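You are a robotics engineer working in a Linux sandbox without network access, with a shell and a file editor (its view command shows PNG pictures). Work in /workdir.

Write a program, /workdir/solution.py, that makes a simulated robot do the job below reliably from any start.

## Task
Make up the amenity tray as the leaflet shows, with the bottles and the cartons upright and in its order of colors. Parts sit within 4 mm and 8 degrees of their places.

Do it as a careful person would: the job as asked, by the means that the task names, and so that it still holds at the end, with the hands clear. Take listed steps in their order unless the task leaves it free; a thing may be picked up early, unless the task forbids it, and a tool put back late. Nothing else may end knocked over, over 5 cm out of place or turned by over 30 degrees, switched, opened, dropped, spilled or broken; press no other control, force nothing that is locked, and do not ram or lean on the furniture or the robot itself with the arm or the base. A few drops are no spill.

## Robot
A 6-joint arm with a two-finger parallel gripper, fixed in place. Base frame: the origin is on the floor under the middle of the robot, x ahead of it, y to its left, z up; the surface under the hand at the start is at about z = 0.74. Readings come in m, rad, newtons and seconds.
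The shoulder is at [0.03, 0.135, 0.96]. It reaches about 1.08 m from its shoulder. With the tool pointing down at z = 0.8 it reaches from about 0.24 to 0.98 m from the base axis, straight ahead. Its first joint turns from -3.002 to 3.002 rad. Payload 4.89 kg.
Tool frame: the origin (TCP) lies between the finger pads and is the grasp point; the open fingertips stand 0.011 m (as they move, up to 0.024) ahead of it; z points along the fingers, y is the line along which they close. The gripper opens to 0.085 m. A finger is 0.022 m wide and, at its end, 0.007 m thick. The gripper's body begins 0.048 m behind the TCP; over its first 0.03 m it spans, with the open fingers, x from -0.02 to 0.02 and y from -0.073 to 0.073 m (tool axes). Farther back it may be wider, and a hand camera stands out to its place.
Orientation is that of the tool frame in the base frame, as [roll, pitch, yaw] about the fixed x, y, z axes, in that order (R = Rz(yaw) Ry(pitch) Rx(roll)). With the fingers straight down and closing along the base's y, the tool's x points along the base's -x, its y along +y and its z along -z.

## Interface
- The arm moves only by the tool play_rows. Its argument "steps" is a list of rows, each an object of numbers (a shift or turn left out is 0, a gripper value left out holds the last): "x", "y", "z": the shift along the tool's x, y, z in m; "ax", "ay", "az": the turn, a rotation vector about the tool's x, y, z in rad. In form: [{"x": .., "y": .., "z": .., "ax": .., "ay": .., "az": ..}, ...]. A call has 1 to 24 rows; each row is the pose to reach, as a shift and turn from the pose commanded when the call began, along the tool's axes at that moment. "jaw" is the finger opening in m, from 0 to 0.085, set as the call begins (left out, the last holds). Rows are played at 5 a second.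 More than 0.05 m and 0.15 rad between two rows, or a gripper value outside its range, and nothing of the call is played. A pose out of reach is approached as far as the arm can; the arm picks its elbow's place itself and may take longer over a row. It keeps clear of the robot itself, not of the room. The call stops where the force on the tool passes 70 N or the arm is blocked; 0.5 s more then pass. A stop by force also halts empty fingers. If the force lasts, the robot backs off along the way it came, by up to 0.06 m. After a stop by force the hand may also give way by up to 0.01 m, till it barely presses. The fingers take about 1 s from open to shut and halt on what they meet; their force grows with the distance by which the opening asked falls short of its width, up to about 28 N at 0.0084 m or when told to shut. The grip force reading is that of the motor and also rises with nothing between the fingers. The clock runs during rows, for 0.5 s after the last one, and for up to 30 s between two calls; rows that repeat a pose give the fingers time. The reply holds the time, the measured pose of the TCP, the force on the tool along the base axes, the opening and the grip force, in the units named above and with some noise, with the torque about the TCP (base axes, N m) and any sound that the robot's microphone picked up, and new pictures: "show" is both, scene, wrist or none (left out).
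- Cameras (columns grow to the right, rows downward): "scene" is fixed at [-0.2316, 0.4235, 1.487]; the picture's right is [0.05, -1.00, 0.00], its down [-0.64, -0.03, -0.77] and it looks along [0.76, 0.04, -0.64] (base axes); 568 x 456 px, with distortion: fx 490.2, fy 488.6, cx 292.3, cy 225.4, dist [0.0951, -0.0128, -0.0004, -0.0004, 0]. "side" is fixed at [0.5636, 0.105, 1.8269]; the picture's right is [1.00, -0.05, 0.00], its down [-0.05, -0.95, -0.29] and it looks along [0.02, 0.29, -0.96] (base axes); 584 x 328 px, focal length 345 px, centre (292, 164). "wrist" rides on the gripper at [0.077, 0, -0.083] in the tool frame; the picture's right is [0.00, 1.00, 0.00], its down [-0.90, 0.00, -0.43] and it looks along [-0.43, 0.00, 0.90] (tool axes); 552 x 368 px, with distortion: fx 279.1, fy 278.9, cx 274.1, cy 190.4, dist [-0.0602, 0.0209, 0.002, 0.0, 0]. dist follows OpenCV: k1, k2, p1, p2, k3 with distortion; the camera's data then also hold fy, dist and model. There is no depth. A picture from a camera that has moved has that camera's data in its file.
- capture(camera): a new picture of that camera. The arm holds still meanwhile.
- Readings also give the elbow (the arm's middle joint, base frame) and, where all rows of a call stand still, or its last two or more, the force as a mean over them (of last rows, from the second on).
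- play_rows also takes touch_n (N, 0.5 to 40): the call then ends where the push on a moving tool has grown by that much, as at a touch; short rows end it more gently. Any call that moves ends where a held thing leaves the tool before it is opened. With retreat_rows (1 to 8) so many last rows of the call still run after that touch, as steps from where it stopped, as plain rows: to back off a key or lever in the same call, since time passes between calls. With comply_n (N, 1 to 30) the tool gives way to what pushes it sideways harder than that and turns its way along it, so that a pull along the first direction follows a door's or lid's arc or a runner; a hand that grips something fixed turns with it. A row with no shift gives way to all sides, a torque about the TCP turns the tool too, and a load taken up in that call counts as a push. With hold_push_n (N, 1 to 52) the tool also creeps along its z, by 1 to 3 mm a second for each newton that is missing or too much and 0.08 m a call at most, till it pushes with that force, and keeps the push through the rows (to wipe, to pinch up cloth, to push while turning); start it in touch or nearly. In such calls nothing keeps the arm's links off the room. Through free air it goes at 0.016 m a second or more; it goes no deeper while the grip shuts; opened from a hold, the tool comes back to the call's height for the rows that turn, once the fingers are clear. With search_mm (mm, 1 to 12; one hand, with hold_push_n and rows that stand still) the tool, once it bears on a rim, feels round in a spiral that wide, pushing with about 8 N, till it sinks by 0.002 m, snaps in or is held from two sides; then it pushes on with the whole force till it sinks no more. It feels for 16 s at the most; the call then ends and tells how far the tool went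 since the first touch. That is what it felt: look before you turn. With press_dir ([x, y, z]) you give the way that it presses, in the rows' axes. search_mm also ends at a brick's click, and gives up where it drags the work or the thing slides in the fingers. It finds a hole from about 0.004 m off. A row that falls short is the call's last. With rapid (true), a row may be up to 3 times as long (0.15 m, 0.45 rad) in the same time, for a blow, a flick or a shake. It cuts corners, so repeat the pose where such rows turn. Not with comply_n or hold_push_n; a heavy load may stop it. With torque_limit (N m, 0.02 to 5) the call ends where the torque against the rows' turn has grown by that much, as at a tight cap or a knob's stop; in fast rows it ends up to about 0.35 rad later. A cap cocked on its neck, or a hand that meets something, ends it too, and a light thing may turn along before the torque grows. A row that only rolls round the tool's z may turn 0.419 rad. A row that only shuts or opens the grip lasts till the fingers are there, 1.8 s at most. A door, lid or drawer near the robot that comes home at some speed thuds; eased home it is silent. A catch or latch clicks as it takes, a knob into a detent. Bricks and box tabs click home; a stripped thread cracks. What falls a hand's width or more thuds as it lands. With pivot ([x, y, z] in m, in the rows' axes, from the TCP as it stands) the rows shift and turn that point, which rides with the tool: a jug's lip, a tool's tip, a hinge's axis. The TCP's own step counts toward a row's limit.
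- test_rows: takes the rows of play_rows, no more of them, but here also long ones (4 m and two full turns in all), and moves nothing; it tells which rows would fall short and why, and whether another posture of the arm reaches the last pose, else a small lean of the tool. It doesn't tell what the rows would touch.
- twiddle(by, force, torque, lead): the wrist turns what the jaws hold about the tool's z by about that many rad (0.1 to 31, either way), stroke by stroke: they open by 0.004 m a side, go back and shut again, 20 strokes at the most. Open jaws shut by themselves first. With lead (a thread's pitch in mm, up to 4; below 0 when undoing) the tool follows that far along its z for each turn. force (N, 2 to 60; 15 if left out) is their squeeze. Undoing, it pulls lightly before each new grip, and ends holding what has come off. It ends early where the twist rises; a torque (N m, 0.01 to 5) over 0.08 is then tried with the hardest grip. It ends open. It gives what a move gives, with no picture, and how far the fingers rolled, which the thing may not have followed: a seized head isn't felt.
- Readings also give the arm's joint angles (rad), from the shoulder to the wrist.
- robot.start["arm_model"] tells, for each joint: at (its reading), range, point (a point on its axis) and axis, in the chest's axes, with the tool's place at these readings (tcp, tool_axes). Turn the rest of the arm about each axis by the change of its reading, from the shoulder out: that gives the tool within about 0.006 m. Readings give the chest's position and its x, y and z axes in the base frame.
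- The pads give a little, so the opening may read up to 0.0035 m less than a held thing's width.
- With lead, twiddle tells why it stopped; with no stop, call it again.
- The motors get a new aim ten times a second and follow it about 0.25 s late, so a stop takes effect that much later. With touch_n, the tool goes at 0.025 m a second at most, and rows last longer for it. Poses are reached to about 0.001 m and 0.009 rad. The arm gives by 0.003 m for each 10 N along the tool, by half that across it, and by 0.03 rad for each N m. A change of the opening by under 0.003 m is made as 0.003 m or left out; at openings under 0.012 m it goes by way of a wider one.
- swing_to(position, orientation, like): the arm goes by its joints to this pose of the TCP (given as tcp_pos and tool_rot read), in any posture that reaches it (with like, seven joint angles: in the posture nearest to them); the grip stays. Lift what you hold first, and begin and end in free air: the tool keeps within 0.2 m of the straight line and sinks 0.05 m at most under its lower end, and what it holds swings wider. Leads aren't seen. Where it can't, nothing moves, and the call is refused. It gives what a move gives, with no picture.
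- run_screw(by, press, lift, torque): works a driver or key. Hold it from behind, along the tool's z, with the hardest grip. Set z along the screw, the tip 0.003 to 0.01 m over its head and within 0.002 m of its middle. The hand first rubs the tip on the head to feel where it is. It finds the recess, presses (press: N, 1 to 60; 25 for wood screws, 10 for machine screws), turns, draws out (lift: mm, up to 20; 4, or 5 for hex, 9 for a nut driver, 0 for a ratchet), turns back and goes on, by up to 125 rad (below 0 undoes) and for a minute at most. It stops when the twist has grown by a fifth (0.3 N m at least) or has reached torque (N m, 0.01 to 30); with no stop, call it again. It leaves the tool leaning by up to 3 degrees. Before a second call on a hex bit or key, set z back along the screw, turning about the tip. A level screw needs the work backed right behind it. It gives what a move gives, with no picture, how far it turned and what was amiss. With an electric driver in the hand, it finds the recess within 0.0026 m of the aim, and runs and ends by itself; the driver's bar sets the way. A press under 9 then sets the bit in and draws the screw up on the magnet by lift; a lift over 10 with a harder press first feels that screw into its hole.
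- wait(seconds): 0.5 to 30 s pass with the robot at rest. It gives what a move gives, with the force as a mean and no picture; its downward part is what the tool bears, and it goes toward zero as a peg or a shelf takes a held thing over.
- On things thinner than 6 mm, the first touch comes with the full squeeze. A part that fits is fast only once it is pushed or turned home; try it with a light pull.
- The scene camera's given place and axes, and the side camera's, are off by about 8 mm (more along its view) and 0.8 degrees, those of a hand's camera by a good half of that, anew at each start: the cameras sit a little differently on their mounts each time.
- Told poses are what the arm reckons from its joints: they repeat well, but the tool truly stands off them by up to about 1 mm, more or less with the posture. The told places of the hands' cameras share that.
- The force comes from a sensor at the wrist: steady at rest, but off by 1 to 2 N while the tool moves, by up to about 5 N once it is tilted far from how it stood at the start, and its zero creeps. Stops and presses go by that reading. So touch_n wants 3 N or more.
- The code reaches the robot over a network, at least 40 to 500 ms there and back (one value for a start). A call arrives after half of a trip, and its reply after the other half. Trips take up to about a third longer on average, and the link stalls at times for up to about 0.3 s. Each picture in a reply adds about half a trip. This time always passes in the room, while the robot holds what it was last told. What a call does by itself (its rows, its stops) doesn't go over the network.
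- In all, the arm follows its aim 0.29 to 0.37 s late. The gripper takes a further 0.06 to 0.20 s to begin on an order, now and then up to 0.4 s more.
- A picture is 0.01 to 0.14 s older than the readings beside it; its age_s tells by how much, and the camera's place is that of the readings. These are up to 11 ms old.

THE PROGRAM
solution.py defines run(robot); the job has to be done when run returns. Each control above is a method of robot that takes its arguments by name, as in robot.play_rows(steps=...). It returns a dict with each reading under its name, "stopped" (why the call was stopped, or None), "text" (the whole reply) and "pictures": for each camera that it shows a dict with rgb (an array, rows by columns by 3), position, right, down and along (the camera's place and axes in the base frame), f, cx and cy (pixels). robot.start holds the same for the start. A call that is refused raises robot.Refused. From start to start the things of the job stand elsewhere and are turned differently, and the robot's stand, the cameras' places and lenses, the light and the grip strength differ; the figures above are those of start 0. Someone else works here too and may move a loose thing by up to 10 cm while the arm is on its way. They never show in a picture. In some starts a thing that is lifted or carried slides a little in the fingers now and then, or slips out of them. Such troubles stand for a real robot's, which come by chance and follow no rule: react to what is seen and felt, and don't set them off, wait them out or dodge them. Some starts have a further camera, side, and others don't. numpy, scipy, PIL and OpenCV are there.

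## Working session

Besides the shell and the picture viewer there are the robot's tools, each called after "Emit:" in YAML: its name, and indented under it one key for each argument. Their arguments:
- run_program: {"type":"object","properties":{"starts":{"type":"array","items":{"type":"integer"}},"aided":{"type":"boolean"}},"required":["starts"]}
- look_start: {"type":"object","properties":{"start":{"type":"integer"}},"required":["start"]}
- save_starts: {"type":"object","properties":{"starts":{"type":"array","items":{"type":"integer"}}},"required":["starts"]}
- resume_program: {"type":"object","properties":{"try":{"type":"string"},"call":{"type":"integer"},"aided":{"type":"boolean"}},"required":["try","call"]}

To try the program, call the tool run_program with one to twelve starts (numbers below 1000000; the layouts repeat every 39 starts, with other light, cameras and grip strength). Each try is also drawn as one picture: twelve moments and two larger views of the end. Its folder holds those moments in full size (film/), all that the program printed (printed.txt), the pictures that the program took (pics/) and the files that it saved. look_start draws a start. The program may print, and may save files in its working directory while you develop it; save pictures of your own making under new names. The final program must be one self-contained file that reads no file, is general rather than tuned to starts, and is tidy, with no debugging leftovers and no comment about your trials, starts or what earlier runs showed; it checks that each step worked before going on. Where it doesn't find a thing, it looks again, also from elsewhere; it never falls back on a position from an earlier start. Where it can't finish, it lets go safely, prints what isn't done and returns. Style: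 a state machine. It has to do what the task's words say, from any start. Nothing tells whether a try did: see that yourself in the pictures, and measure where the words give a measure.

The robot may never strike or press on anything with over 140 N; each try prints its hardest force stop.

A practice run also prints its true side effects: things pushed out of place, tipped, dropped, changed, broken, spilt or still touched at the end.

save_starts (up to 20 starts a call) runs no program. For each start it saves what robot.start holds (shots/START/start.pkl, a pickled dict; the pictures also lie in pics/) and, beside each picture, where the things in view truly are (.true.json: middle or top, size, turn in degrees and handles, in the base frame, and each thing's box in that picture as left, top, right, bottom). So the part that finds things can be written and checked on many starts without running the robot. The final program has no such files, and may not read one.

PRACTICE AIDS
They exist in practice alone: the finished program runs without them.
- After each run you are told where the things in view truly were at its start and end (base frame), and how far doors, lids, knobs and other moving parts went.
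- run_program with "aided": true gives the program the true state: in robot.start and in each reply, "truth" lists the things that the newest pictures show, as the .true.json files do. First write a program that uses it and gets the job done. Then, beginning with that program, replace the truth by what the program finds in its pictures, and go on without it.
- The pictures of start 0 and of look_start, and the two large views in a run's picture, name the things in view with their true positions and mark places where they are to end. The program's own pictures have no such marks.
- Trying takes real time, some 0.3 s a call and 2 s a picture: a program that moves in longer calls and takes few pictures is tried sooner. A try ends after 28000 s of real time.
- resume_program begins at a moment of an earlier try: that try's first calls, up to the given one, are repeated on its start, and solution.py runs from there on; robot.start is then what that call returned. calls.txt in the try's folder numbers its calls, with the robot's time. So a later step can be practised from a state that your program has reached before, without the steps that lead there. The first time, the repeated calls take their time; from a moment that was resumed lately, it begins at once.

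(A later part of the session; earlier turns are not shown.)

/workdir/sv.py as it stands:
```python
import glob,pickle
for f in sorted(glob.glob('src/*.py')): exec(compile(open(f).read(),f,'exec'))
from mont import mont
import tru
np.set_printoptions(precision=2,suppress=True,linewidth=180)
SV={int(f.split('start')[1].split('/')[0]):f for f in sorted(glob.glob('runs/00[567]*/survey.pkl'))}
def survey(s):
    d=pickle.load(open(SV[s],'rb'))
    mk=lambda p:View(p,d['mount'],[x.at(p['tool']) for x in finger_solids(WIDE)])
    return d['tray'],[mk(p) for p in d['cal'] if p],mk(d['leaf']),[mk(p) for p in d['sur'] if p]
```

```bash
cd /workdir && cat src/j_job.py; cat dev.py
```

```text
# --------------------------------------------------------------------------------------
# The job, as a state machine: each state is a method that returns the next state
# --------------------------------------------------------------------------------------

# Looks: x and y of the target (mm), the camera's heading and pitch (degrees), its distance (m).
TRAY_LOOKS = [(0, 0, 90, 20, 0.27), (0, 0, 135, -10, 0.24), (10, 0, 200, 40, 0.25),
              (0, 10, 90, 50, 0.25), (-10, 0, -30, 30, 0.25), (0, 0, 30, 0, 0.23)]
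LEAFLET_LOOKS = [(100, 260, 90, 52, 0.27), (60, 260, 70, 45, 0.3), (150, 260, 110, 40, 0.3), (-80, 260, 90, 50, 0.33)]
BOARD_LOOKS = [(340, 60, 0, 20, 0.35), (370, 90, 90, 10, 0.35), (350, -60, 90, 20, 0.33), (360, 20, 170, 20, 0.33),
               (-350, 60, 180, 20, 0.35), (-370, 90, 90, 10, 0.35), (-350, -70, 90, 20, 0.33), (-370, 0, 10, 20, 0.33)]
DESK_LOOKS = [(x, y, heading, 20, 0.45) for x, y, heading in (
    (480, 260, 60), (560, 60, 0), (500, -220, 20), (300, -240, 90), (0, -260, 90), (-300, -240, 90),
    (-500, -220, 160), (-560, 60, 180), (-480, 260, 120), (-250, 120, 90), (0, 80, 90), (280, 160, 90))]
CLOSE_LOOKS = [(0, 0, 150, 35, 0.28), (0, 0, 90, 10, 0.3), (0, 0, 30, 35, 0.28)]
WIDE_LOOKS = [(0, 0, -10, 20, 0.4), (0, 0, 90, 45, 0.36), (0, 0, 90, -10, 0.26), (0, 0, 190, 20, 0.4)]
SEARCHES = [(CLOSE_LOOKS, True), (WIDE_LOOKS, True), (DESK_LOOKS, False),
            (CLOSE_LOOKS + WIDE_LOOKS, True), (BOARD_LOOKS + TRAY_LOOKS, False)]
FINAL_LOOKS = [(50, 0, 130, 35, 0.3), (0, 0, 90, 5, 0.32), (-50, 0, 50, 35, 0.3)]

PARKING = np.array([0, -0.15, 0.3])
ATTEMPTS = 12
TRIES = 5
TOUCH = 5.0
SLOW = 0.06
SQUEEZE = {CARTON: 0.003, COVER: 0.004, BOTTLE: 0.005, SOAP: 0.004}


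class Job:
    def __init__(self, robot):
        self.arm, self.world = Arm(robot), World()
        self.planner = Planner(self.world, self.arm.kinematics)
        self.views = []
        self.seat = self.part = self.grip = self.lay_by = None
        self.in_hand = None  # the held part's pose in the tool frame
        self.aim = None  # the tool pose at which the part is to be taken or let go
        self.mishaps = self.inspections = self.tries = 0
        self.doubts_tray = False

    def run(self):
        state = self.find_tray
        while state:
            try:
                state = state()
            except (NoWay, self.arm.robot.Refused):
                self.mishaps += 1
                if state in (self.approach, self.lift):
                    self.planner.failures.append(self.aim)
                state = self.recover if self.mishaps < 30 else self.finish

    # ---- moving and looking

    def load(self):
        """Balls that fill out the hand and what it holds."""
        balls = hand_balls(round(min(self.arm.gap, WIDE), 3))
        if self.in_hand is None:
            return balls
        return np.vstack([balls, np.pad(apply(self.in_hand, self.part.shape.hull), ((0, 0), (0, 1)))])

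    def go(self, *stations, speed):
        if not self.arm.move(*stations, speed=speed):
            raise NoWay(self.arm.stopped)

    def travel(self, goal):
        """Goes to the goal over the parts, and slowly where that leads down among them."""
        stations = self.planner.route(self.arm.tool, goal, self.load())
        speeds = [0.22 if self.in_hand is None else 0.15] * len(stations)
        if self.planner.room(goal, self.load(), self.planner.airspace()) < 0:
            speeds[-1] = SLOW
        self.go(*stations, speed=speeds)

    def look_at(self, target, heading, pitch, distance):
        self.travel(self.planner.viewpoint(self.arm.camera, target, heading, pitch, distance))
        if self.arm.jaw < WIDE:
            self.arm.set_jaw(WIDE)
        return self.arm.picture()

    def looks(self, looks, centre=None):
        """The views of those looks that can be taken. They are about the tray or another centre."""
        for x, y, heading, pitch, distance in looks:
            room = self.world.room
            middle = self.world.tray.T[:3, 3] + EZ * LINER * MM if centre is None else centre
            try:
                yield self.look_at(middle + rotate(room, np.array([x, y, 0]) * MM),
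                                   heading * DEG + turn_of(room)[2], pitch * DEG, distance)
            except NoWay:
                continue

    def is_holding(self):
        return self.arm.jaw + 0.001 < self.arm.gap < self.grip.span + 0.004 and self.arm.squeeze > 1.5

    # ---- states

    def find_tray(self):
        """Finds the tray with a fixed camera, then measures it with the hand camera."""
        arm, world = self.arm, self.world
        world.room, share = max(map(find_tray, arm.fixed_views() + [arm.picture()]), key=lambda found: found[1])
        if share < 0.36:
            raise NoWay("no tray in sight")
        world.tray.T, world.leaflet, self.views = world.room, [LEAFLET_ZONE.at(world.room)], []
        for view in self.looks(TRAY_LOOKS):
            guess = world.tray.T if self.views else find_tray(view)[0]
            self.views.append(view)
            world.tray.T, arm.mount, share = calibrate(self.views, guess, arm.mount)
        if len(self.views) < 3 or share < LIKELY:
            arm.mount = np.eye(4)
            raise NoWay("tray not measured")
        world.room, arm.balance = world.tray.T, white_balance(self.views, world.tray.T)
        for view in self.views:
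            view.balance = arm.balance
        return self.read_leaflet

    def read_leaflet(self):
        holes = [(STAND_POCKET[0] + x, STAND_POCKET[1]) for x in HOLES]
        for view in self.looks(LEAFLET_LOOKS):
            plan, share = find_plan(view, self.world.room)
            orders = read_order(view, plan, holes, BOTTLE_COLORS), read_order(view, plan, CARTON_POCKETS, CARTON_COLORS)
            if share > SURE and all(orders):
                self.world.leaflet = [solid.at(plan) for solid in LEAFLET]
                self.world.seats = leaflet_steps(*orders)
                return self.survey
        raise NoWay("leaflet not read")

    def survey(self):
        views, self.views = self.views + list(self.looks(BOARD_LOOKS)), []
        for enough, part in itertools.product((SURE, LIKELY), self.world.parts):
            if part.T is None:
                self.world.locate(part, views, enough)
        return self.choose

    def choose(self):
        """Goes on with the step in hand, or the leaflet's first undone one, once all is accounted for."""
        world = self.world
        if self.doubts_tray:
            world.follow_tray(list(self.looks(FINAL_LOOKS)))
            self.doubts_tray = False
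        for part in world.parts:
            if part.T is None and part.searches < len(SEARCHES):
                self.part = part
                return self.search
        for seat in filter(None, [self.seat] + world.seats):
            goal, spare = world.goal(seat), list(filter(seat.takes, world.loose()))
            if spare and goal is not None and not world.occupant(seat) and seat.attempts < ATTEMPTS:
                seat.attempts += 1
                self.seat, self.part = seat, min(spare, key=lambda part: norm((part.T - goal)[:3, 3]) - part.T[2, 2])
                return self.plan
        self.seat = None
        return self.inspect

    def search(self):
        """Looks for a lost part: first about where it was, then over the whole desk."""
        world, part = self.world, self.part
        looks, nearby = SEARCHES[part.searches]
        part.searches += 1
        if nearby and part.last is None:
            return self.choose
        views = list(self.looks(looks, world.ground(part.last[:3, 3]) + EZ * 0.02 if nearby else None))
        world.review(world.known(), views)
        for other in world.parts:
            if other.T is None:
                world.locate(other, views, SURE)
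        for askew in (False, True):
            if part.T is None and part.searches > 1:
                world.locate(part, views, LIKELY, askew)
        return self.choose

    def plan(self):
        """Plans the part's next move. A neighbor that leaves no room for it is set aside first."""
        move = self.planner.next_move(self.part, self.seat)
        if move is None:
            self.seat.attempts += 3
            self.part.lose()
            return self.choose
        self.part, self.grip, self.aim, self.lay_by = move
        return self.approach

    def approach(self):
        """Makes sure from above, and again from close by, that all still stands as planned."""
        arm, world, part = self.arm, self.world, self.part
        view = self.look_at(part.T[:3, 3], heading_of(self.aim), 15 * DEG, 0.28)
        for close in (False, True):
            if close:
                arm.set_jaw(self.planner.opening(part, self.aim, self.grip.span))
                self.travel(backed(self.aim, STANDOFF))
                view = arm.picture()
            loose, planned = world.loose(), part.T
            world.review(loose, [view])
            if any(other.T is None for other in loose):
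                return self.choose
            world.refit(part, view)
            self.aim = part.T @ inverse(planned) @ self.aim
        return self.grasp

    def grasp(self):
        arm, part = self.arm, self.part
        opening = arm.jaw
        part.lose()
        if not arm.move(self.aim, speed=0.025, touch_n=TOUCH):
            arm.move(backed(arm.tool, 0.002), speed=0.02)
        if norm((arm.tool - self.aim)[:3, 3]) < 0.005:
            arm.set_jaw(self.grip.width - SQUEEZE.get(part.shape, 0.006))
            if self.is_holding():
                self.in_hand, self.tries, part.last = inverse(arm.tool) @ part.last, 0, None
                return self.lift
            arm.set_jaw(opening)
        self.planner.failures.append(self.aim)
        self.go(backed(self.aim, STANDOFF), speed=SLOW)
        return self.choose

    def lift(self):
        self.go(shifted(self.arm.tool, EZ * LIFT), speed=SLOW)
        return self.carry if self.is_holding() else self.recover

    def carry(self):
        """Brings the part over its place, or over a free spot if it now lies wrong for that."""
        world, part, grip = self.world, self.part, Grip(inverse(self.in_hand), self.grip.width)
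        place = (world.goal(self.seat), world.holder(self.seat)) if self.lay_by is None else (self.lay_by, None)
        _, self.aim = self.planner.put_down(part, grip, [place])
        if self.aim is not None and self.lay_by is None and self.tries >= TRIES:
            self.planner.failures.append(self.aim)
            self.aim = None
        if self.aim is None:
            places = [(T, None) for T in self.planner.lay_bys(part, self.arm.tool[:3, 3])]
            self.lay_by, self.aim = self.planner.put_down(part, grip, places)
        if self.aim is None:
            raise NoWay("nowhere to put it")
        self.travel(shifted(self.aim, EZ * (self.seat.depth + 0.04 if self.lay_by is None else LIFT)))
        return self.line_up

    def line_up(self):
        """Measures the held part and its place in one picture, and corrects the aim."""
        arm, world, part = self.arm, self.world, self.part
        view = arm.picture()
        if not self.is_holding():
            return self.recover
        self.tries += 1
        expected, goal = arm.tool @ self.in_hand, self.aim @ self.in_hand
        T, share = fit_in_hand(part, self.in_hand, arm.tool, view)
        if share > 0.3:
            self.in_hand = inverse(arm.tool) @ T
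        if self.lay_by is None:
            holder = world.holder(self.seat)
            goal = inverse(holder.T) @ goal
            if not all(world.refit(thing, view, part.shape.at(T)) for thing in dict.fromkeys((world.tray, holder))):
                self.doubts_tray = True
                return self.carry
            goal = holder.T @ goal
        self.aim = goal @ inverse(self.in_hand)
        slid, swung = misfit(part.shape, arm.tool @ self.in_hand, expected)
        return self.carry if (slid > 0.0025 or swung > 3 * DEG) and self.tries < TRIES else self.set_down

    def set_down(self):
        """Lowers the part till it stands. If it catches on the mouth of its seat, it is lined up anew."""
        arm = self.arm
        depth = self.seat.depth if self.lay_by is None else 0.0
        self.go(shifted(self.aim, EZ * (depth + 0.012)), speed=SLOW)
        bottom = shifted(self.aim, -EZ * (0.0005 if depth else 0.002))
        arm.move(bottom, speed=0.012, touch_n=TOUCH)
        if 0.002 < arm.tool[2, 3] - self.aim[2, 3] < depth - 0.0012 and self.is_holding():
            arm.move(bottom, speed=0.008, touch_n=2 * TOUCH)
        if not self.is_holding():
            return self.recover
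        if depth and arm.tool[2, 3] - self.aim[2, 3] > depth - 0.0035:
            self.go(shifted(arm.tool, EZ * 0.01), speed=0.025)
            return self.carry
        return self.release

    def release(self):
        """Lets go. A part that was only set aside may settle, so it has to be found anew."""
        arm, part = self.arm, self.part
        arm.set_jaw(self.planner.opening(part, arm.tool, self.grip.span))
        part.last, self.in_hand = arm.tool @ self.in_hand, None
        self.go(backed(arm.tool, STANDOFF), speed=SLOW)
        return self.check if self.lay_by is None else self.choose

    def check(self):
        """Sees whether the part sits in its seat."""
        world, part = self.world, self.part
        view = self.look_at(part.last[:3, 3], heading_of(self.arm.tool), 18 * DEG, 0.22)
        world.refit(world.tray, view, part.shape.at(part.last))
        goal = aligned(part.shape, world.goal(self.seat), part.last)
        T, share = max((fit(part.shape, guess, [view], world.blockers(part), prior=stiffness((2, 2, 0.7), (1, 1, 3)))
                        for guess in (goal, part.last)), key=lambda found: found[1])
        if share > LIKELY and sits_at(part.shape, T, goal):
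            part.T = goal
            world.refit(part, view)
            if world.is_upside_down(part, [view]):
                part.lose()
        return self.choose

    def recover(self):
        """Goes on after a move that was stopped or not possible, with or without the part."""
        arm = self.arm
        arm.wait(1.5)
        if self.in_hand is not None and not self.is_holding():
            self.part.last, self.in_hand = arm.tool @ self.in_hand, None
        higher = shifted(arm.tool, EZ * LIFT)
        if higher[2, 3] < BOARD_HEIGHT + 0.2 and arm.kinematics.solve(higher)[0] > 0:
            arm.move(higher, speed=SLOW)
        if self.in_hand is not None:
            self.tries += 1
            return self.carry
        return self.choose if self.world.seats else self.find_tray

    def inspect(self):
        """Looks the tray over from three sides; what isn't as it should be is taken up again."""
        seated, views = self.world.seated(), list(self.looks(FINAL_LOOKS))
        self.world.review(seated, views)
        for part in self.world.seated():
            if not self.world.riders(part) and self.world.is_upside_down(part, views):
                part.lose()
        self.inspections += 1
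        return self.choose if self.world.seated() != seated and self.inspections < 4 else self.finish

    def finish(self):
        """Leaves the hand empty and clear, and tells what isn't done."""
        arm, world = self.arm, self.world
        if self.in_hand is not None:
            drop = apply(arm.tool, self.load()[:, :3])[:, 2].min() - BOARD_HEIGHT + 0.012
            arm.move(shifted(arm.tool, -EZ * drop), speed=0.02, touch_n=TOUCH)
            arm.set_jaw(self.grip.span + 0.008)
            arm.move(backed(arm.tool, STANDOFF), speed=SLOW)
            self.in_hand = None
        if world.tray.T is not None:
            with contextlib.suppress(NoWay):
                self.travel(tool_pose(apply(world.room, PARKING), heading_of(arm.tool)))
        missing = [next(filter(seat.takes, world.parts)).name for seat in world.seats if not world.occupant(seat)]
        if not world.seats:
            print("Not done: the tray or its leaflet could not be made out.")
        elif missing:
            print("Not done, as these are not in their places: " + ", ".join(missing) + ".")
        else:
            print("The tray is made up as the leaflet shows.")
        return None


def run(robot):
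    Job(robot).run()


# ======== development wrapper (not part of the final program) ========
import pickle, time, traceback, os, resource
cv2.setNumThreads(1)
np.set_printoptions(precision=2, suppress=True, linewidth=200)
_LOG = []; _CAP = 1700
def LOG(*a):
    _LOG.append(' '.join(str(x) for x in a))
    with open('log.txt', 'a') as f: f.write(_LOG[-1] + '\n')
def MD(d): return np.r_[d[:3] / MM, d[3:] / DEG].round(1)
class Rec:
    def __init__(s, r):
        s.r, s.start, s.Refused, s.calls, s.t, s.pics = r, r.start, r.Refused, [], 0, 0
    def __getattr__(s, n):
        def call(**k):
            try: out = getattr(s.r, n)(**k)
            except s.Refused as e:
                LOG('  REFUSED', n, e); s.calls.append((n, k, None)); raise
            s.t = out.get('t', s.t)
            if s.t > _CAP: raise SystemError('dev time cap')
            if 'leant' in out['text']: LOG('  LEANT', [l for l in out['text'].split('\n') if 'leant' in l])
            s.calls.append((n, k, {**out, 'pictures': {c: {a: b for a, b in p.items() if a != 'rgb'} for c, p in out.get('pictures', {}).items()}}))
            if out.get('stopped'): LOG('  STOP', len(s.calls), out['stopped'].split(';')[0][11:].replace('the force on the tool changed by as much as was asked','touch'), np.array(out['wrist_force']))
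            if 'ound' in out['text'] or 'hear' in out['text']: LOG('  SOUND', len(s.calls), [l for l in out['text'].split('\n') if 'ound' in l or 'hear' in l])
            return out
        return call
def _state(name):
    f = getattr(Job, name)
    def g(s):
        r, W = s.arm.robot, s.world; ih = s.in_hand; c0 = len(r.calls); known = W.known(); tr = W.tray.T; p0 = s.part and s.part.T
        try: nx = f(s)
        except NoWay as e:
            LOG(f'{c0} t{r.t:.0f} {name} NOWAY {e}'); raise
        x = ''
        rel = lambda T: MD(difference(inverse(W.tray.T) @ T, np.eye(4)))
        if name == 'plan' and nx.__name__ == 'approach': x = f'{s.part.name} at {rel(s.part.T)} w{s.grip.width*1e3:.0f}{"" if s.grip.is_proper else "MS"} c{s.grip.cost:.1f} tilt{np.arccos(min(1,-s.aim[2,2]))/DEG:.0f}' + ('' if s.lay_by is None else f' via {rel(s.lay_by)}')
        if name == 'approach' and s.part.T is not None: x = f'moved {MD(difference(s.part.T,p0))}'
        if name == 'grasp': x = f'gap {s.arm.gap*1e3:.1f} jaw {s.arm.jaw*1e3:.1f} F {[c[2]["grip_force"] for c in r.calls[-2:] if c[2] and "grip_force" in c[2]]} f {s.arm.force}'
        if name == 'line_up' and s.in_hand is not None: x = f'gap {s.arm.gap*1e3:.1f} inhand {MD(difference(s.in_hand, ih))} tray {MD(difference(W.tray.T, tr))[[0,1,5]]}'
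        if name == 'set_down': x = f'off {MD(difference(s.arm.tool, s.aim))} f {s.arm.force}'
        if name == 'check' and s.part.T is None: x = 'FAIL'
        if name == 'check' and s.part.T is not None:
            G = W.goal(s.seat) if s.lay_by is None else s.lay_by
            if G is not None: x = f'misfit {MD(difference(aligned(s.part.shape, s.part.T, G), G))}'
        if name == 'search': x = f'{s.part.name} #{s.part.searches} ' + ('none' if s.part.T is None else f'{rel(s.part.T)}' + ('' if s.part.last is None else f' moved {norm((s.part.T-s.part.last)[:3,3])/MM:.1f}'))
        lost = [p.name for p in known if p.T is None and not (name == 'grasp' and s.in_hand is not None)]
        x += ' ' + ' '.join(_NOTE) if _NOTE and name != 'survey' else ''; _NOTE.clear()
        if lost: x += f' LOST {lost}'
        if x or name not in ('choose', 'lift', 'release', 'carry'): LOG(f'{c0} t{r.t:.0f} {name}>{nx and nx.__name__} {x}')
        _SNAP.append(dict(name=name, c0=c0, c1=len(r.calls), parts=[p.T for p in W.parts], tray=W.tray.T, room=W.room, leaflet=[(x.T, x.half) for x in W.leaflet], part=s.part and W.parts.index(s.part), seat=s.seat and W.seats.index(s.seat), in_hand=s.in_hand, ih0=ih, aim=s.aim, lay_by=s.lay_by, mount=s.arm.mount, balance=s.arm.balance, tool=s.arm.tool, width=s.grip and s.grip.width))
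        return nx
    g.__name__ = name; setattr(Job, name, g)
_SNAP = []
_fih = fit_in_hand
def fit_in_hand(*a):
    r = _fih(*a); _NOTE.append(f'q{r[1]:.2f}'); return r
_NOTE = []
_refit = World.refit
def _rf(s, thing, view, hiding=()):
    T = thing.T; ok = _refit(s, thing, view, hiding)
    if hiding and thing is not s.tray: _NOTE.append(f'holder {MD(difference(thing.T, T))[[0,1,5]]}')
    if not ok: _NOTE.append(f'REFITFAIL {thing.name}')
    return ok
World.refit = _rf
_judge = World.judge
def _jd(s, *a):
    r = _judge(s, *a)
    if r[1] > .3: _NOTE.append(f'{r[1]:.2f}')
    return r
World.judge = _jd
for _n in 'find_tray read_leaflet survey choose search plan approach grasp lift carry line_up set_down release check recover inspect finish'.split():
    if hasattr(Job, _n): _state(_n)
def run(robot):
    r = Rec(robot); t0 = time.time()
    try: Job(r).run()
    except Exception: LOG(traceback.format_exc()); print(traceback.format_exc()[-600:])
    finally:
        pickle.dump((r.start, r.calls, _SNAP), open('rec.pkl', 'wb'))
        LOG(f'END t{r.t:.0f} calls {len(r.calls)} real {time.time()-t0:.0f} cpu {time.process_time():.0f} mem {resource.getrusage(0).ru_maxrss//1024}')
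```

```bash
cd /workdir && cat lg.py; for s in 78 80 84 105 114 115 89 58 74 70; do echo "=== $s"; grep -E "LEANT|SOUND|MS |REFUSED|NOWAY|FAIL|LOST|END|recover|via" runs/011_start$s/log.txt | cut -c1-170; cat runs/011_start$s/printed.txt | tail -2; done
```

```text
# compact log: python lg.py RUNDIR [from to]
import sys,re,glob
d=sorted(glob.glob('runs/'+sys.argv[1]))[-1]; a,b=(int(sys.argv[2]),int(sys.argv[3])) if len(sys.argv)>2 else (0,10**9)
out='';c=0
def nums(s): return [abs(float(x)) for x in re.findall(r'-?\d+\.\d*',s)]
def short(m): return '['+' '.join(str(round(float(x))) for x in re.findall(r'-?\d+\.\d*',m.group(0)))+']'
for l in open(d+'/log.txt'):
    l=l.rstrip(); m=re.match(r'(\d+) t\d+ (\w+)[> ](\w+) ?(.*)',l)
    if m: c=int(m[1])
    if not a<=c<b: continue
    if not m:
        if 'touch' in l: out+=' T'
        elif 'SOUND' in l: out+=' '+l.split("'")[1][7:].upper()
        else: out+=' <'+l.strip()[:110]+'>'
        continue
    st,nx,x=m[2],m[3],m[4]; xs=re.sub(r'\[[-\d. ]*\]',short,x)
    odd='LOST' in x or 'FAIL' in x
    if st=='plan': out+=f'\n{c} '+(xs if nx=='approach' else 'NOPLAN '+xs)
    elif st=='search': out+=f' |S{c} '+re.sub(r'( 0\.\d\d)+$',lambda m:' q'+max(m[0].split()),xs)
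    elif (st,nx) in[('approach','grasp'),('check','choose')] and not odd and max(nums(x)[:3]+[0])<1.6: out+=' ok'*(st=='check')
    elif (st,nx)==('grasp','lift'): pass
    elif (st,nx)==('line_up','set_down') and not odd and max(nums(x.split('inhand')[1].split('q')[0]))<1.6: pass
    elif (st,nx)==('set_down','release') and max(nums(x)[:3])<2: pass
    elif st in('find_tray','read_leaflet','survey') and nx!='NOWAY' and not x: pass
    else: out+=f' |{c} {st}>{nx} '+xs.replace('; the commanded pose is now the measured one','')
print(out)
=== 78
93 t189 plan>approach white bottle at [-465.9   80.6    5.8   66.6  -70.8  -63.5] w22 c2.9 tilt0 via [ 299.2 -270.7    5.3   75.7  -58.2  -58.2]
143 t295 plan>approach green bottle at [-467.8   33.1    5.8   66.5  -71.9  -65. ] w32 c0.9 tilt1 via [ 300.2 -269.5    5.3   75.8  -58.1  -58.1]
END t827 calls 426 real 819 cpu 60 mem 236
The tray is made up as the leaflet shows.
=== 80
56 t135 grasp>choose gap 64.5 jaw 64.0 F [0.1, 0.0] f [ 0.2 -0.8  0.2] LOST ['bottle stand']
134 t290 plan>approach green bottle at [-471.2  -54.2    6.4   53.3  -79.4  -55.4] w32 c0.9 tilt1 via [-449.7 -270.5    5.    90.     0.     0.1]
230 t505 plan>approach glass at [ 300.1  255.6   15.5  -10.8 -113.8 -118.7] w52 c1.1 tilt18 via [ 349.8 -229.8   17.    90.    -0.     0. ]
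365 t822 carry NOWAY stopped in row 5: the held thing left the tool; the commanded pose is now the measured one
366 t826 recover>choose 
END t1050 calls 477 real 1001 cpu 68 mem 238
The tray is made up as the leaflet shows.
=== 84
49 t77 plan>approach bottle stand at [-312.8  190.5   15.8   -2.   -20.7 -165.6] w46MS c7.6 tilt6 via [ 350. -230.    6.    0.    0.  105.]
END t833 calls 413 real 861 cpu 60 mem 238
The tray is made up as the leaflet shows.
=== 105
49 t78 plan>approach bottle stand at [-377.   185.2   16.     0.    -0.  -149.2] w46MS c7.6 tilt14 via [ 450. -230.    6.    0.    0.   60.]
94 t190 lift NOWAY stopped in row 5: the held thing left the tool; the commanded pose is now the measured one
95 t194 recover>choose 
242 t472 plan>approach glass at [384.5 253.5  15.6 -86.7   6.   -7.2] w54 c0.5 tilt18 via [ 450.  -229.5   17.1   52.4  -90.7  -90.7]
  SOUND 348 ['heard: thud']
347 t685 carry NOWAY stopped in row 17: the held thing left the tool; the commanded pose is now the measured one
348 t689 recover>choose 
END t942 calls 486 real 968 cpu 66 mem 238
The tray is made up as the leaflet shows.
=== 114
117 t246 plan>approach green bottle at [-463.9  -27.4    6.   -65.9  -71.9   63.7] w32 c0.9 tilt1 via [ -99.2 -229.8    5.2   75.8  -58.   -58. ]
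214 t448 plan>approach glass at [474.2 112.1  13.8  54.6  72.2  52.3] w52MS c6.7 tilt29 via [ 350.1 -270.    17.    75.7  -58.1  -58.1]
267 t574 approach>choose  LOST ['glass cover']
END t902 calls 452 real 910 cpu 84 mem 239
The tray is made up as the leaflet shows.
=== 115
96 t207 plan>approach white bottle at [-457.6   49.3    5.8   67.4  -71.4  -65.6] w32 c0.9 tilt1 via [ 350.5 -270.1    5.3   89.4   11.9   11.9]
END t862 calls 420 real 861 cpu 55 mem 236
The tray is made up as the leaflet shows.
=== 89
49 t75 plan>approach bottle stand at [-388.   144.7   16.     0.1   -0.  -156.5] w46MS c6.6 tilt21 via [ 350.  -270.     6.1    0.    -0.    30. ]
185 t374 recover>choose 
315 t605 lift NOWAY stopped in row 5: the held thing left the tool; the commanded pose is now the measured one
316 t609 recover>choose 
END t827 calls 446 real 859 cpu 59 mem 238
The tray is made up as the leaflet shows.
=== 58
END t793 calls 379 real 800 cpu 56 mem 236
The tray is made up as the leaflet shows.
=== 74
103 t223 lift NOWAY stopped in row 5: the held thing left the tool; the commanded pose is now the measured one
104 t227 recover>choose 
117 t246 plan>approach white bottle at [-464.1   52.8    6.2  -70.8  -70.6   72.5] w32 c0.9 tilt1 via [ 450.3 -269.8    5.1   90.     0.1    0.1]
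346 t695 plan>approach blue carton at [450.6  57.4   0.2  73.1  63.   63. ] w44 c2.4 tilt30 via [ 399.6 -230.9   22.8    0.     0.    -0.1]
END t904 calls 453 real 898 cpu 67 mem 236
The tray is made up as the leaflet shows.
=== 70
313 t615 carry NOWAY stopped in row 6: the held thing left the tool; the commanded pose is now the measured one
314 t617 recover>choose 
END t785 calls 404 real 823 cpu 55 mem 240
The tray is made up as the leaflet shows.
```

```bash
cd /workdir && ls runs/011_start78 runs/011_start78/film; python lg.py '011*78' | cut -c1-260 | head -70
```

```text
runs/011_start78:
calls.txt
film
film.png
log.txt
pics
printed.txt
rec.pkl
solution.py

runs/011_start78/film:
00_0s.png
01_19s.png
02_57s.png
03_104s.png
04_131s.png
05_198s.png
06_255s.png
07_360s.png
08_450s.png
09_557s.png
10_771s.png
11_827s.png

49 bottle stand at [-290 137 16 0 0 180] w46 c3.9 tilt0 ok
70 amber bottle at [-286 79 44 0 0 50] w32 c0.5 tilt0 ok
93 white bottle at [-466 81 6 67 -71 -64] w22 c2.9 tilt0 via [299 -271 5 76 -58 -58] |S111 white bottle #1 [299 -270 6 82 -53 -66] moved 1.5 q0.73
121 white bottle at [299 -270 6 82 -53 -66] w32 c1.1 tilt46 ok
143 green bottle at [-468 33 6 66 -72 -65] w32 c0.9 tilt1 via [300 -270 5 76 -58 -58] T |S161 green bottle #1 [300 -268 6 76 -58 -58] moved 1.5 q0.85
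171 green bottle at [300 -268 6 76 -58 -58] w32 c1.1 tilt45 ok
193 pink bottle at [-221 -98 44 0 0 54] w32 c0.5 tilt0 T ok
215 glass at [230 130 40 0 0 36] w54 c0.5 tilt0 ok
237 glass at [376 129 40 0 0 39] w54 c0.5 tilt15 |251 line_up>set_down gap 54.3 inhand [2 1 1 0 2 0] tray [1 0 0] q0.81 ok
261 glass cover at [230 5 7 0 0 50] w60 c1.5 tilt0 ok
282 glass cover at [338 45 7 0 0 54] w60 c1.5 tilt0 ok
304 saucer at [-331 -169 4 5 -6 97] w56 c1.5 tilt7 |316 line_up>set_down gap 55.9 inhand [0 0 2 0 -1 0] tray [1 0 0] q0.83 ok
326 soap at [-256 -12 11 0 0 102] w36 c1.1 tilt0 ok
348 blue carton at [330 -25 33 0 0 148] w20 c0.5 tilt0 ok
370 orange carton at [235 -92 33 0 0 91] w20 c0.6 tilt0 T ok
394 black carton at [289 -70 33 0 0 180] w20 c0.5 tilt0 ok |416 inspect>finish  |425 finish>None  <END t827 calls 426 real 819 cpu 60 mem 236>
```

View /workdir/runs/011_start105/film.png

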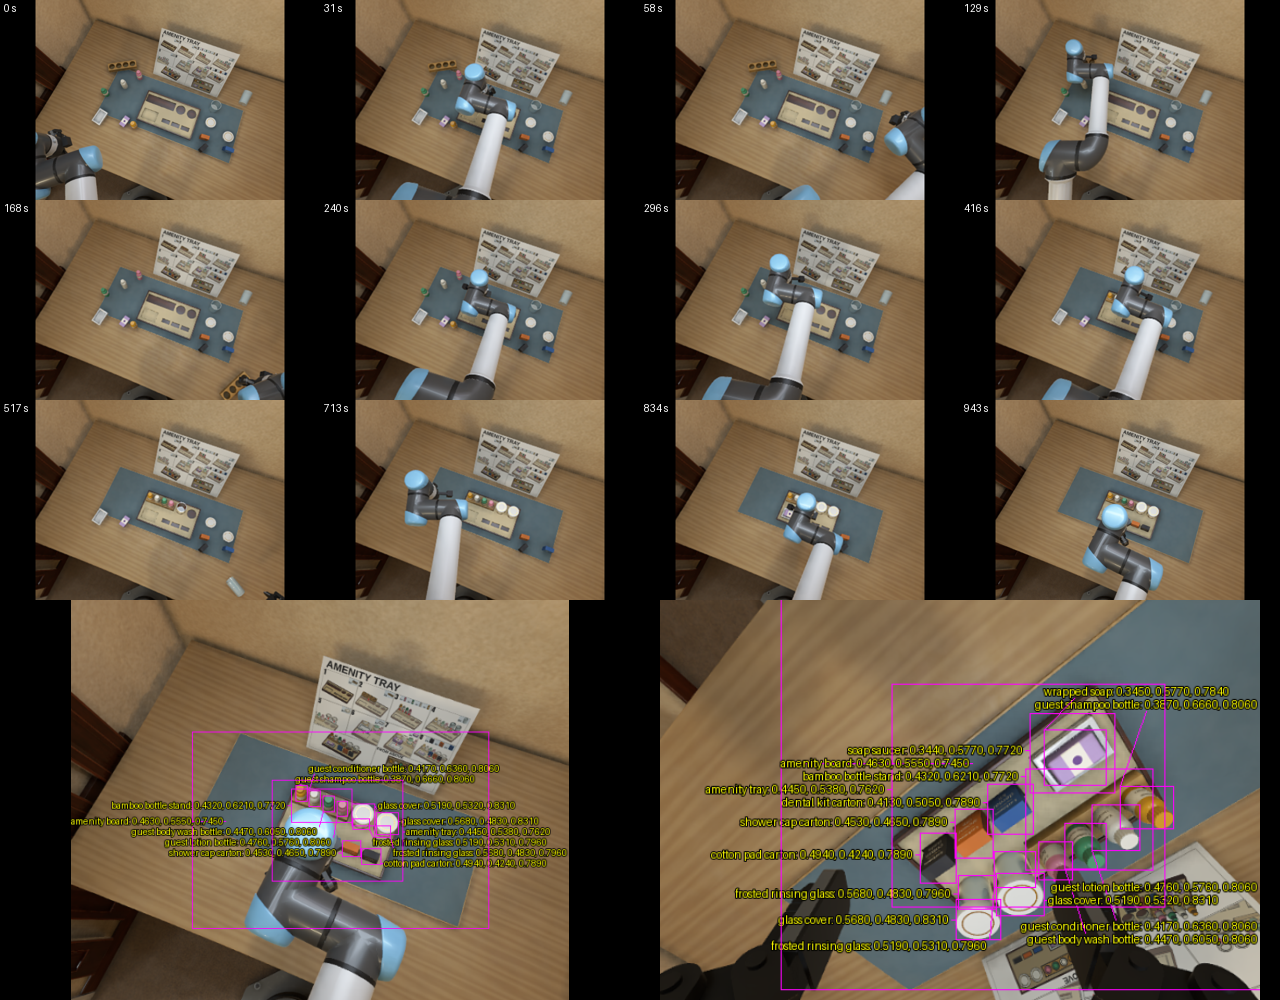

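```bash
cd /workdir && for s in 80 105 89 74 114 70; do echo "=== $s"; python lg.py "011*t$s" | grep '|' | cut -c1-420; done
```

```text
=== 80
49 bottle stand at [-383 117 16 0 0 86] w46 c0.9 tilt0 T |56 grasp>choose gap 64.5 jaw 64.0 F [0.1, 0.0] f [0 -1 0] LOST ['bottle stand'] |S59 bottle stand #1 [-357 101 16 0 0 87] moved 30.6 q0.82
134 green bottle at [-471 -54 6 53 -79 -55] w32 c0.9 tilt1 via [-450 -270 5 90 0 0] T |S152 green bottle #1 [-450 -270 6 90 -8 7] moved 0.5 q0.85
230 glass at [300 256 16 -11 -114 -119] w52 c1.1 tilt18 via [350 -230 17 90 0 0] |S249 glass #1 [348 -229 15 89 -12 12] moved 2.2 q0.72
328 saucer at [-330 -82 9 0 0 180] w56 c1.5 tilt0 |339 line_up>carry gap 56.1 inhand [0 0 3 0 0 0] tray [0 0 0] q0.78 ok
355 soap at [-221 -83 11 0 0 180] w36 c1.1 tilt0 <STOP 366 row 5: the held thing left the tool [-0.1  0.   0.4]> |365 carry>NOWAY stopped in row 5: the held thing left the tool |366 recover>choose  |S368 soap #1 [-221 -82 11 0 0 -179] moved 103.4 q0.83
445 black carton at [224 -57 33 0 0 160] w20 c0.5 tilt0 T ok |467 inspect>finish  |476 finish>None  <END t1050 calls 477 real 1001 cpu 68 mem 238>
=== 105
49 bottle stand at [-377 185 16 0 0 -149] w46MS c7.6 tilt14 via [450 -230 6 0 0 60] |63 line_up>carry gap 46.1 inhand [1 0 2 4 0 3] tray [0 0 0] q0.64 |66 line_up>carry gap 46.1 inhand [0 -1 1 6 0 0] tray [0 0 0] q0.80 T |S75 bottle stand #1 [451 -230 6 0 0 60] moved 1.2 q0.79
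85 bottle stand at [451 -230 6 0 0 60] w46 c0.9 tilt0 <STOP 95 row 5: the held thing left the tool [-0.4  0.6 -1.3]> |94 lift>NOWAY stopped in row 5: the held thing left the tool |95 recover>choose  |S97 bottle stand #1 [450 -230 6 0 0 60] moved 30.2 q0.79
242 glass at [384 254 16 -87 6 -7] w54 c0.5 tilt18 via [450 -230 17 52 -91 -91] T |S260 glass #1 [450 -231 16 -83 -40 54] moved 2.2 q0.67
337 saucer at [-366 -153 6 7 -6 79] w56 c1.5 tilt8 <STOP 348 row 17: the held thing left the tool [-0.3  0.5 -1.1]> THUD |347 carry>NOWAY stopped in row 17: the held thing left the tool |348 recover>choose  |S350 saucer #1 [-239 -76 21 9 -36 -150] moved 114.8 q0.76
406 blue carton at [366 -71 33 0 0 180] w20 c0.5 tilt0 |419 line_up>set_down gap 19.6 inhand [0 0 2 0 0 0] tray [0 0 0] q0.73 T ok
454 black carton at [240 -112 33 0 0 62] w20 c0.5 tilt0 ok |476 inspect>finish  |485 finish>None  <END t942 calls 486 real 968 cpu 66 mem 238>
=== 89
49 bottle stand at [-388 145 16 0 0 -156] w46MS c6.6 tilt21 via [350 -270 6 0 0 30] |63 line_up>carry gap 45.9 inhand [0 -1 -1 10 0 -2] tray [0 0 0] q0.73 T |S72 bottle stand #1 [350 -271 6 0 0 31] moved 0.9 q0.84
128 white bottle at [-393 56 44 0 0 45] w32 c0.5 tilt0 T |142 set_down>release off [0 0 3 0 0 0] f [2 -2 6] ok
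175 pink bottle at [-235 65 44 0 0 54] w32 c0.5 tilt0 <STOP 187 row 1: the held thing left the tool [ 0.5 -0.7 -0.1]> |185 recover>choose  |S187 pink bottle #1 [-236 66 44 0 0 60] moved 29.3 q0.89
197 pink bottle at [-236 66 44 0 0 60] w32 c0.5 tilt0 T |211 set_down>release off [0 0 3 0 0 0] f [0 -2 6] ok
305 saucer at [-394 -130 9 0 0 178] w56 c1.5 tilt0 <STOP 316 row 5: the held thing left the tool [ 0.7 -0.5 -0.3]> |315 lift>NOWAY stopped in row 5: the held thing left the tool |316 recover>choose  |S318 saucer #1 [-394 -130 9 0 0 178] moved 29.8 q0.92
415 black carton at [215 -125 33 0 0 158] w20 c0.5 tilt0 ok |436 inspect>finish  |445 finish>None  <END t827 calls 446 real 859 cpu 59 mem 238>
=== 74
93 white bottle at [-461 42 6 69 -69 -65] w32 c0.9 tilt30 <STOP 104 row 5: the held thing left the tool [ 1.6  0.2 -1.7]> |103 lift>NOWAY stopped in row 5: the held thing left the tool |104 recover>choose  |S106 white bottle #1 [-464 53 6 -71 -71 72] moved 31.5 q0.81
117 white bottle at [-464 53 6 -71 -71 72] w32 c0.9 tilt1 via [450 -270 5 90 0 0] T |S136 white bottle #1 [448 -269 5 0 127 -127] moved 2.5 q0.74
346 blue carton at [451 57 0 73 63 63] w44 c2.4 tilt30 via [400 -231 23 0 0 0] T |S366 blue carton #1 [400 -231 23 0 0 180] moved 0.6 q0.95
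422 black carton at [221 -117 33 0 0 153] w20 c0.5 tilt0 ok |443 inspect>finish  |452 finish>None  <END t904 calls 453 real 898 cpu 67 mem 236>
=== 114
117 green bottle at [-464 -27 6 -66 -72 64] w32 c0.9 tilt1 via [-99 -230 5 76 -58 -58] T |S136 green bottle #1 [-99 -232 6 -56 -82 74] moved 1.8 q0.77
214 glass at [474 112 14 55 72 52] w52MS c6.7 tilt29 via [350 -270 17 76 -58 -58] |228 line_up>set_down gap 50.5 inhand [0 0 -1 0 -3 0] tray [0 0 0] q0.68 |S234 glass #1 [350 -272 18 99 -26 -91] moved 3.4 q0.63
244 glass at [350 -272 18 99 -26 -91] w54 c0.5 tilt43 |257 line_up>set_down gap 53.6 inhand [-1 0 1 0 -2 0] tray [0 0 0] q0.79 ok
267 glass cover at [230 36 7 0 0 60] w60 c1.5 tilt0 |267 approach>choose  LOST ['glass cover'] |S275 glass cover #1 [212 100 7 0 0 36] moved 66.8 q0.84
419 black carton at [207 -42 33 0 0 -159] w20 c0.5 tilt0 ok |442 inspect>finish  |451 finish>None  <END t902 calls 452 real 910 cpu 84 mem 239>
=== 70
49 bottle stand at [-332 154 16 0 0 153] w46 c0.9 tilt0 |61 line_up>carry gap 46.0 inhand [1 0 2 0 1 0] tray [0 0 0] q0.81 T T |66 set_down>release off [0 1 8 0 0 0] f [0 1 0] ok
251 saucer at [-392 -155 5 1 16 -170] w56 c1.5 tilt11 T T |266 set_down>carry off [1 0 14 0 0 0] f [0 1 -2] |271 line_up>set_down gap 55.9 inhand [0 0 0 0 -1 0] tray [0 -2 0] q0.86 ok
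303 blue carton at [388 80 33 0 0 -104] w20 c0.5 tilt0 <STOP 314 row 6: the held thing left the tool [-0.5  0.7 -0.8]> |313 carry>NOWAY stopped in row 6: the held thing left the tool |314 recover>choose  |S315 blue carton #1 [388 80 33 0 0 -104] moved 114.7 q0.91
326 blue carton at [388 80 33 0 0 -104] w20 c0.5 tilt0 |338 line_up>set_down gap 19.8 inhand [0 0 0 0 3 0] tray [0 0 0] q0.76 T T |340 set_down>release off [0 0 4 0 0 0] f [-1 0 0] ok
372 black carton at [222 -119 33 0 0 111] w20 c0.5 tilt0 T ok |394 inspect>finish  |403 finish>None  <END t785 calls 404 real 823 cpu 55 mem 240>
```

```bash
cd /workdir && grep -E "line_up|set_down|check|STOP" runs/011_start70/log.txt | cut -c1-200; cat rec.py ed.py
```

```text
61 t136 line_up>carry gap 46.0 inhand [ 1.2 -0.1  2.4 -0.   0.7  0.2] tray [-0.2  0.  -0. ] q0.81
64 t139 line_up>set_down gap 46.0 inhand [ 0.2 -0.2  0.1  0.   0.1  0. ] tray [ 0.2  0.1 -0. ] q0.81
  STOP 68 row 9: touch [-0.3  0.  -0.7]
  STOP 69 row 7: touch [ 0.3  1.1 -0.2]
66 t145 set_down>release off [ 0.1  0.9  7.5  0.1 -0.3  0. ] f [ 0.3  1.1 -0.2]
71 t153 check>choose misfit [-0.3 -0.3 -0.  -0.  -0.  -0.1]
87 t179 line_up>set_down gap 30.8 inhand [-0.2 -0.9  0.7  0.   1.1  0. ] tray [-0.4  0.4  0. ] q0.70 holder [0.1 0.1 0.1]
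89 t186 set_down>release off [-0.1 -1.   0.1  0.1 -0.   0.3] f [-0.1  0.  -0.5]
93 t194 check>choose misfit [ 0.3 -0.5 -0.   0.   0.   0. ]
108 t219 line_up>set_down gap 30.8 inhand [-1.   0.2  1.1 -0.1  1.1  0. ] tray [0.3 0.9 0.1] q0.61 holder [-0.4 -0.2 -0.1]
110 t225 set_down>release off [-0.8 -0.   0.1  0.1 -0.1  0. ] f [-0.6  0.5 -0.5]
114 t234 check>choose misfit [-0.5  0.9 -0.  -0.  -0.  -0. ]
130 t268 line_up>set_down gap 30.4 inhand [-0.2 -0.8  0.9 -0.1  0.3 -0.1] tray [-0.3  0.1  0.1] q0.76 holder [-0.   0.2  0.1]
132 t274 set_down>release off [ 0.3 -0.1 -0.4  0.1  0.1  0. ] f [ 2.1 -0.4 -0.3]
136 t284 check>choose misfit [ 0.2  0.5 -0.   0.   0.   0. ]
152 t316 line_up>set_down gap 30.8 inhand [-0.7  0.3  0.6  0.2  0.9 -0. ] tray [ 0.4 -0.2  0.1] q0.72 holder [0.1 0.2 0.2]
  STOP 156 row 16: touch [-0.6  0.4 -0.3]
154 t322 set_down>release off [-0.1 -0.1 -0.2  0.   0.1  0.3] f [-0.6  0.4 -0.3]
158 t330 check>choose misfit [-0.3  0.2  0.  -0.  -0.  -0. ]
174 t357 line_up>set_down gap 54.3 inhand [-0.1 -0.6  0.2 -0.1  0.  -0. ] tray [0.2 0.4 0.1] q0.95
176 t362 set_down>release off [-0.2  0.1 -0.   0.1 -0.3  0.2] f [-0.3  0.9 -0.3]
180 t370 check>choose misfit [-0.1 -0.2 -0.   0.   0.   0. ]
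196 t399 line_up>set_down gap 54.0 inhand [-0.2  0.4 -0.5 -0.  -0.1  0. ] tray [ 0.1 -0.7 -0. ] q0.86
198 t404 set_down>release off [-0.2  0.3  0.6 -0.5 -0.2  0.1] f [ 0.1 -0.4  1.7]
202 t412 check>choose misfit [-0.5 -0.3 -0.   0.  -0.   0. ]
218 t442 line_up>set_down gap 59.3 inhand [-0.3  0.2 -0.4  0.  -0.1  0. ] tray [-0.3 -0.1 -0. ] q0.93 holder [0.3 0.5 0. ]
220 t447 set_down>release off [-0.4 -0.   0.6  0.   0.   0. ] f [-0.4  0.   1.9]
224 t455 check>choose misfit [-0.7  0.1  0.   0.   0.   0. ]
241 t487 line_up>set_down gap 59.7 inhand [ 0.4  0.2 -0.  -0.   0.1  0. ] tray [-0.2  0.4  0.1] q0.92 holder [-0.3 -0.2 -0. ]
243 t492 set_down>release off [-0.4 -0.1  0.4 -0.2  0.1  0.3] f [-1.2  0.6  2.9]
247 t500 check>choose misfit [-0.5 -0.3  0.  -0.   0.   0. ]
264 t531 line_up>set_down gap 55.9 inhand [-0.  -0.  -0.1  0.1 -0.1  0.1] tray [0.1 0.6 0.2] q0.82
  STOP 268 row 9: touch [-0.2 -1.  -0.9]
  STOP 269 row 4: touch [-0.5  0.  -1. ]
266 t538 set_down>carry off [ 0.6  0.5 14.2 -0.2 -0.2  0.1] f [-0.5  1.  -1.9]
271 t541 line_up>set_down gap 55.9 inhand [-0.  -0.1  0.1  0.  -0.9  0.1] tray [-0.1 -1.7 -0.1] q0.86
273 t546 set_down>release off [ 0.2 -0.   0.2  0.1 -0.2  0.1] f [-1.3  1.  -0.9]
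277 t554 check>choose misfit [ 0.   0.4 -0.  -0.  -0.   0. ]
293 t582 line_up>set_down gap 36.1 inhand [-0.2 -0.5 -0.  -0.   0.2  0. ] tray [ 0.3  0.5 -0.1] q0.93 holder [-0.3 -0.   0.1]
295 t586 set_down>release off [0.1 0.4 0.  0.2 0.  0.2] f [-0.6  0.7  0.3]
299 t595 check>choose misfit [ 0.4  0.7 -0.  -0.   0.  -0.1]
  STOP 314 row 6: the held thing left the tool [-0.5  0.7 -0.8]
338 t666 line_up>set_down gap 19.8 inhand [-0.2 -0.1 -0.4 -0.   2.6 -0. ] tray [ 0.1  0.4 -0. ] q0.76
  STOP 342 row 11: touch [-1.3  0.3  0. ]
  STOP 343 row 4: touch [-1.3  0.3 -0.1]
340 t672 set_down>release off [ 0.2 -0.2  4.  -0.2 -0.1  0.1] f [-1.3  0.3 -0.1]
345 t681 check>choose misfit [ 0.2  0.2  0.   0.   0.  -0.2]
362 t711 line_up>set_down gap 19.8 inhand [-0.4  0.3 -0.  -0.1 -0.2  0. ] tray [ 1.  -0.5 -0.3] q0.90
364 t716 set_down>release off [ 0.4  0.1  0.1  0.2 -0.3  0.4] f [0.2 0.7 1.4]
368 t725 check>choose misfit [ 0.9  0.4  0.  -0.   0.  -0.3]
384 t754 line_up>set_down gap 19.8 inhand [-0.4 -0.3  0.4 -0.  -0.1 -0. ] tray [0.1 0.3 0.1] q0.86
  STOP 388 row 12: touch [-0.8  0.2  0.6]
386 t759 set_down>release off [-0.5  0.1 -0.4  0.1 -0.1  0.1] f [-0.8  0.2  0.6]
390 t768 check>choose misfit [ 0.1  0.6 -0.  -0.   0.   0.3]
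# load a dev run: R=Run('runs/009_start12'); R.view(call_index), R.views(c0,c1), R.world(call)
from sv import *
import os
class Run:
    def __init__(s,d):
        if not os.path.isdir(d): d=sorted(glob.glob(f'runs/{d}'))[-1]
        s.d=d; s.start,s.calls,s.snap=pickle.load(open(d+'/rec.pkl','rb'))
        fs=sorted([f for f in glob.glob(d+'/pics/*.png') if not os.path.basename(f).startswith('000_')],key=lambda f:int(os.path.basename(f).split('_')[0]))
        s.caps=[i for i,c in enumerate(s.calls) if c[0]=='capture']; s.file=dict(zip(s.caps,fs))
        s.mount,s.balance=s.snap[-1]['mount'],s.snap[-1]['balance']
    def reading(s,i):
        while not(s.calls[i][2] and 'tcp_pos' in s.calls[i][2]): i-=1
        r=s.calls[i][2]; return pose(r['tcp_pos'],Rotation.from_euler('xyz',r['tool_rot']).as_matrix()),r['finger_gap']
    def view(s,i):
        (n,p),=s.calls[i][2]['pictures'].items(); p={**p,'rgb':cv2.imread(s.file[i])[...,::-1]}
        if n!='wrist': return View(p)
        T,g=s.reading(i); v=View(p,s.mount,[x.at(T) for x in finger_solids(g)],s.balance); v.tool=T; v.i=i; return v
    def views(s,a,b): return [s.view(i) for i in s.caps if a<=i<b]
    def at(s,c0,name=None):
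        k=[k for k,x in enumerate(s.snap) if x['c0']==c0 and (x['c1']>c0 if name is None else x['name']==name)][0]; return k
    def world(s,k):
        x=s.snap[k]; W=World(); W.room=x['room']; W.tray.T=x['tray']; W.leaflet=[Solid(*l) for l in x['leaflet']]
        W.seats=leaflet_steps(['amber','white','green','pink'],['blue','orange','black'])
        for p,T in zip(W.parts,x['parts']): p.T=T
        return W
def draw(v,items,scale=2,blockers=(),crop=None,gain=1.4):
    im=cv2.resize(np.uint8(np.clip(v.image[...,::-1]*(0.8+(gain-.8)*v.clear[...,None])+20*(1-v.clear[...,None]),0,255)),None,fx=scale,fy=scale,interpolation=cv2.INTER_CUBIC)
    for sh,T in items:
        if sh is None: continue
        t=Trace(sh,T,v,blockers,3); o,w=t.match(0.9)
        for p,ww in zip(t.pixels,w):
            cv2.circle(im,tuple(np.int32(((p+.5)*scale-.5)*16)),16,(0,255,0) if ww>.4 else (0,0,255),-1,cv2.LINE_AA,4)
    if crop:
        c=(v.project(items[0][1][:3,3])*scale); im=cv2.getRectSubPix(im,(crop,crop),tuple(map(float,np.round(c))))
    return im
def part(W,name,k=0): return [p for p in W.parts if p.name==name][k]
def _before(s,c): return s.world(max(k for k,x in enumerate(s.snap) if x['c0']<c))
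Run.before=_before
def sub(f,a,b):
    import glob; f=glob.glob('src/'+f+'*')[0] if not f.endswith('.py') else f
    s=open(f).read(); assert s.count(a)==1,(f,a,s.count(a)); open(f,'w').write(s.replace(a,b))
```

```bash
cd /workdir && awk 'length>120{print FILENAME": "FNR": "length}' src/*.py; python -m pyflakes --version 2>&1 | head -1; cat src/*.py > /tmp/all.py; python - <<'E'
import re,ast
s=open('/tmp/all.py').read(); t=ast.parse(s)
names=set()
for n in ast.walk(t):
    if isinstance(n,(ast.FunctionDef,ast.ClassDef)): names.add(n.name)
    if isinstance(n,ast.Name) and isinstance(n.ctx,ast.Store): names.add(n.id)
    if isinstance(n,ast.Attribute) and isinstance(n.ctx,ast.Store): names.add(n.attr)
for n in sorted(names):
    if len(re.findall(r'\b'+n+r'\b',s))<2: print('unused',n)
E
```

```text
src/i_plan.py: 162: 122
src/i_plan.py: 292: 123
src/i_plan.py: 297: 122
python3.13: No module named pyflakes
unused force
```

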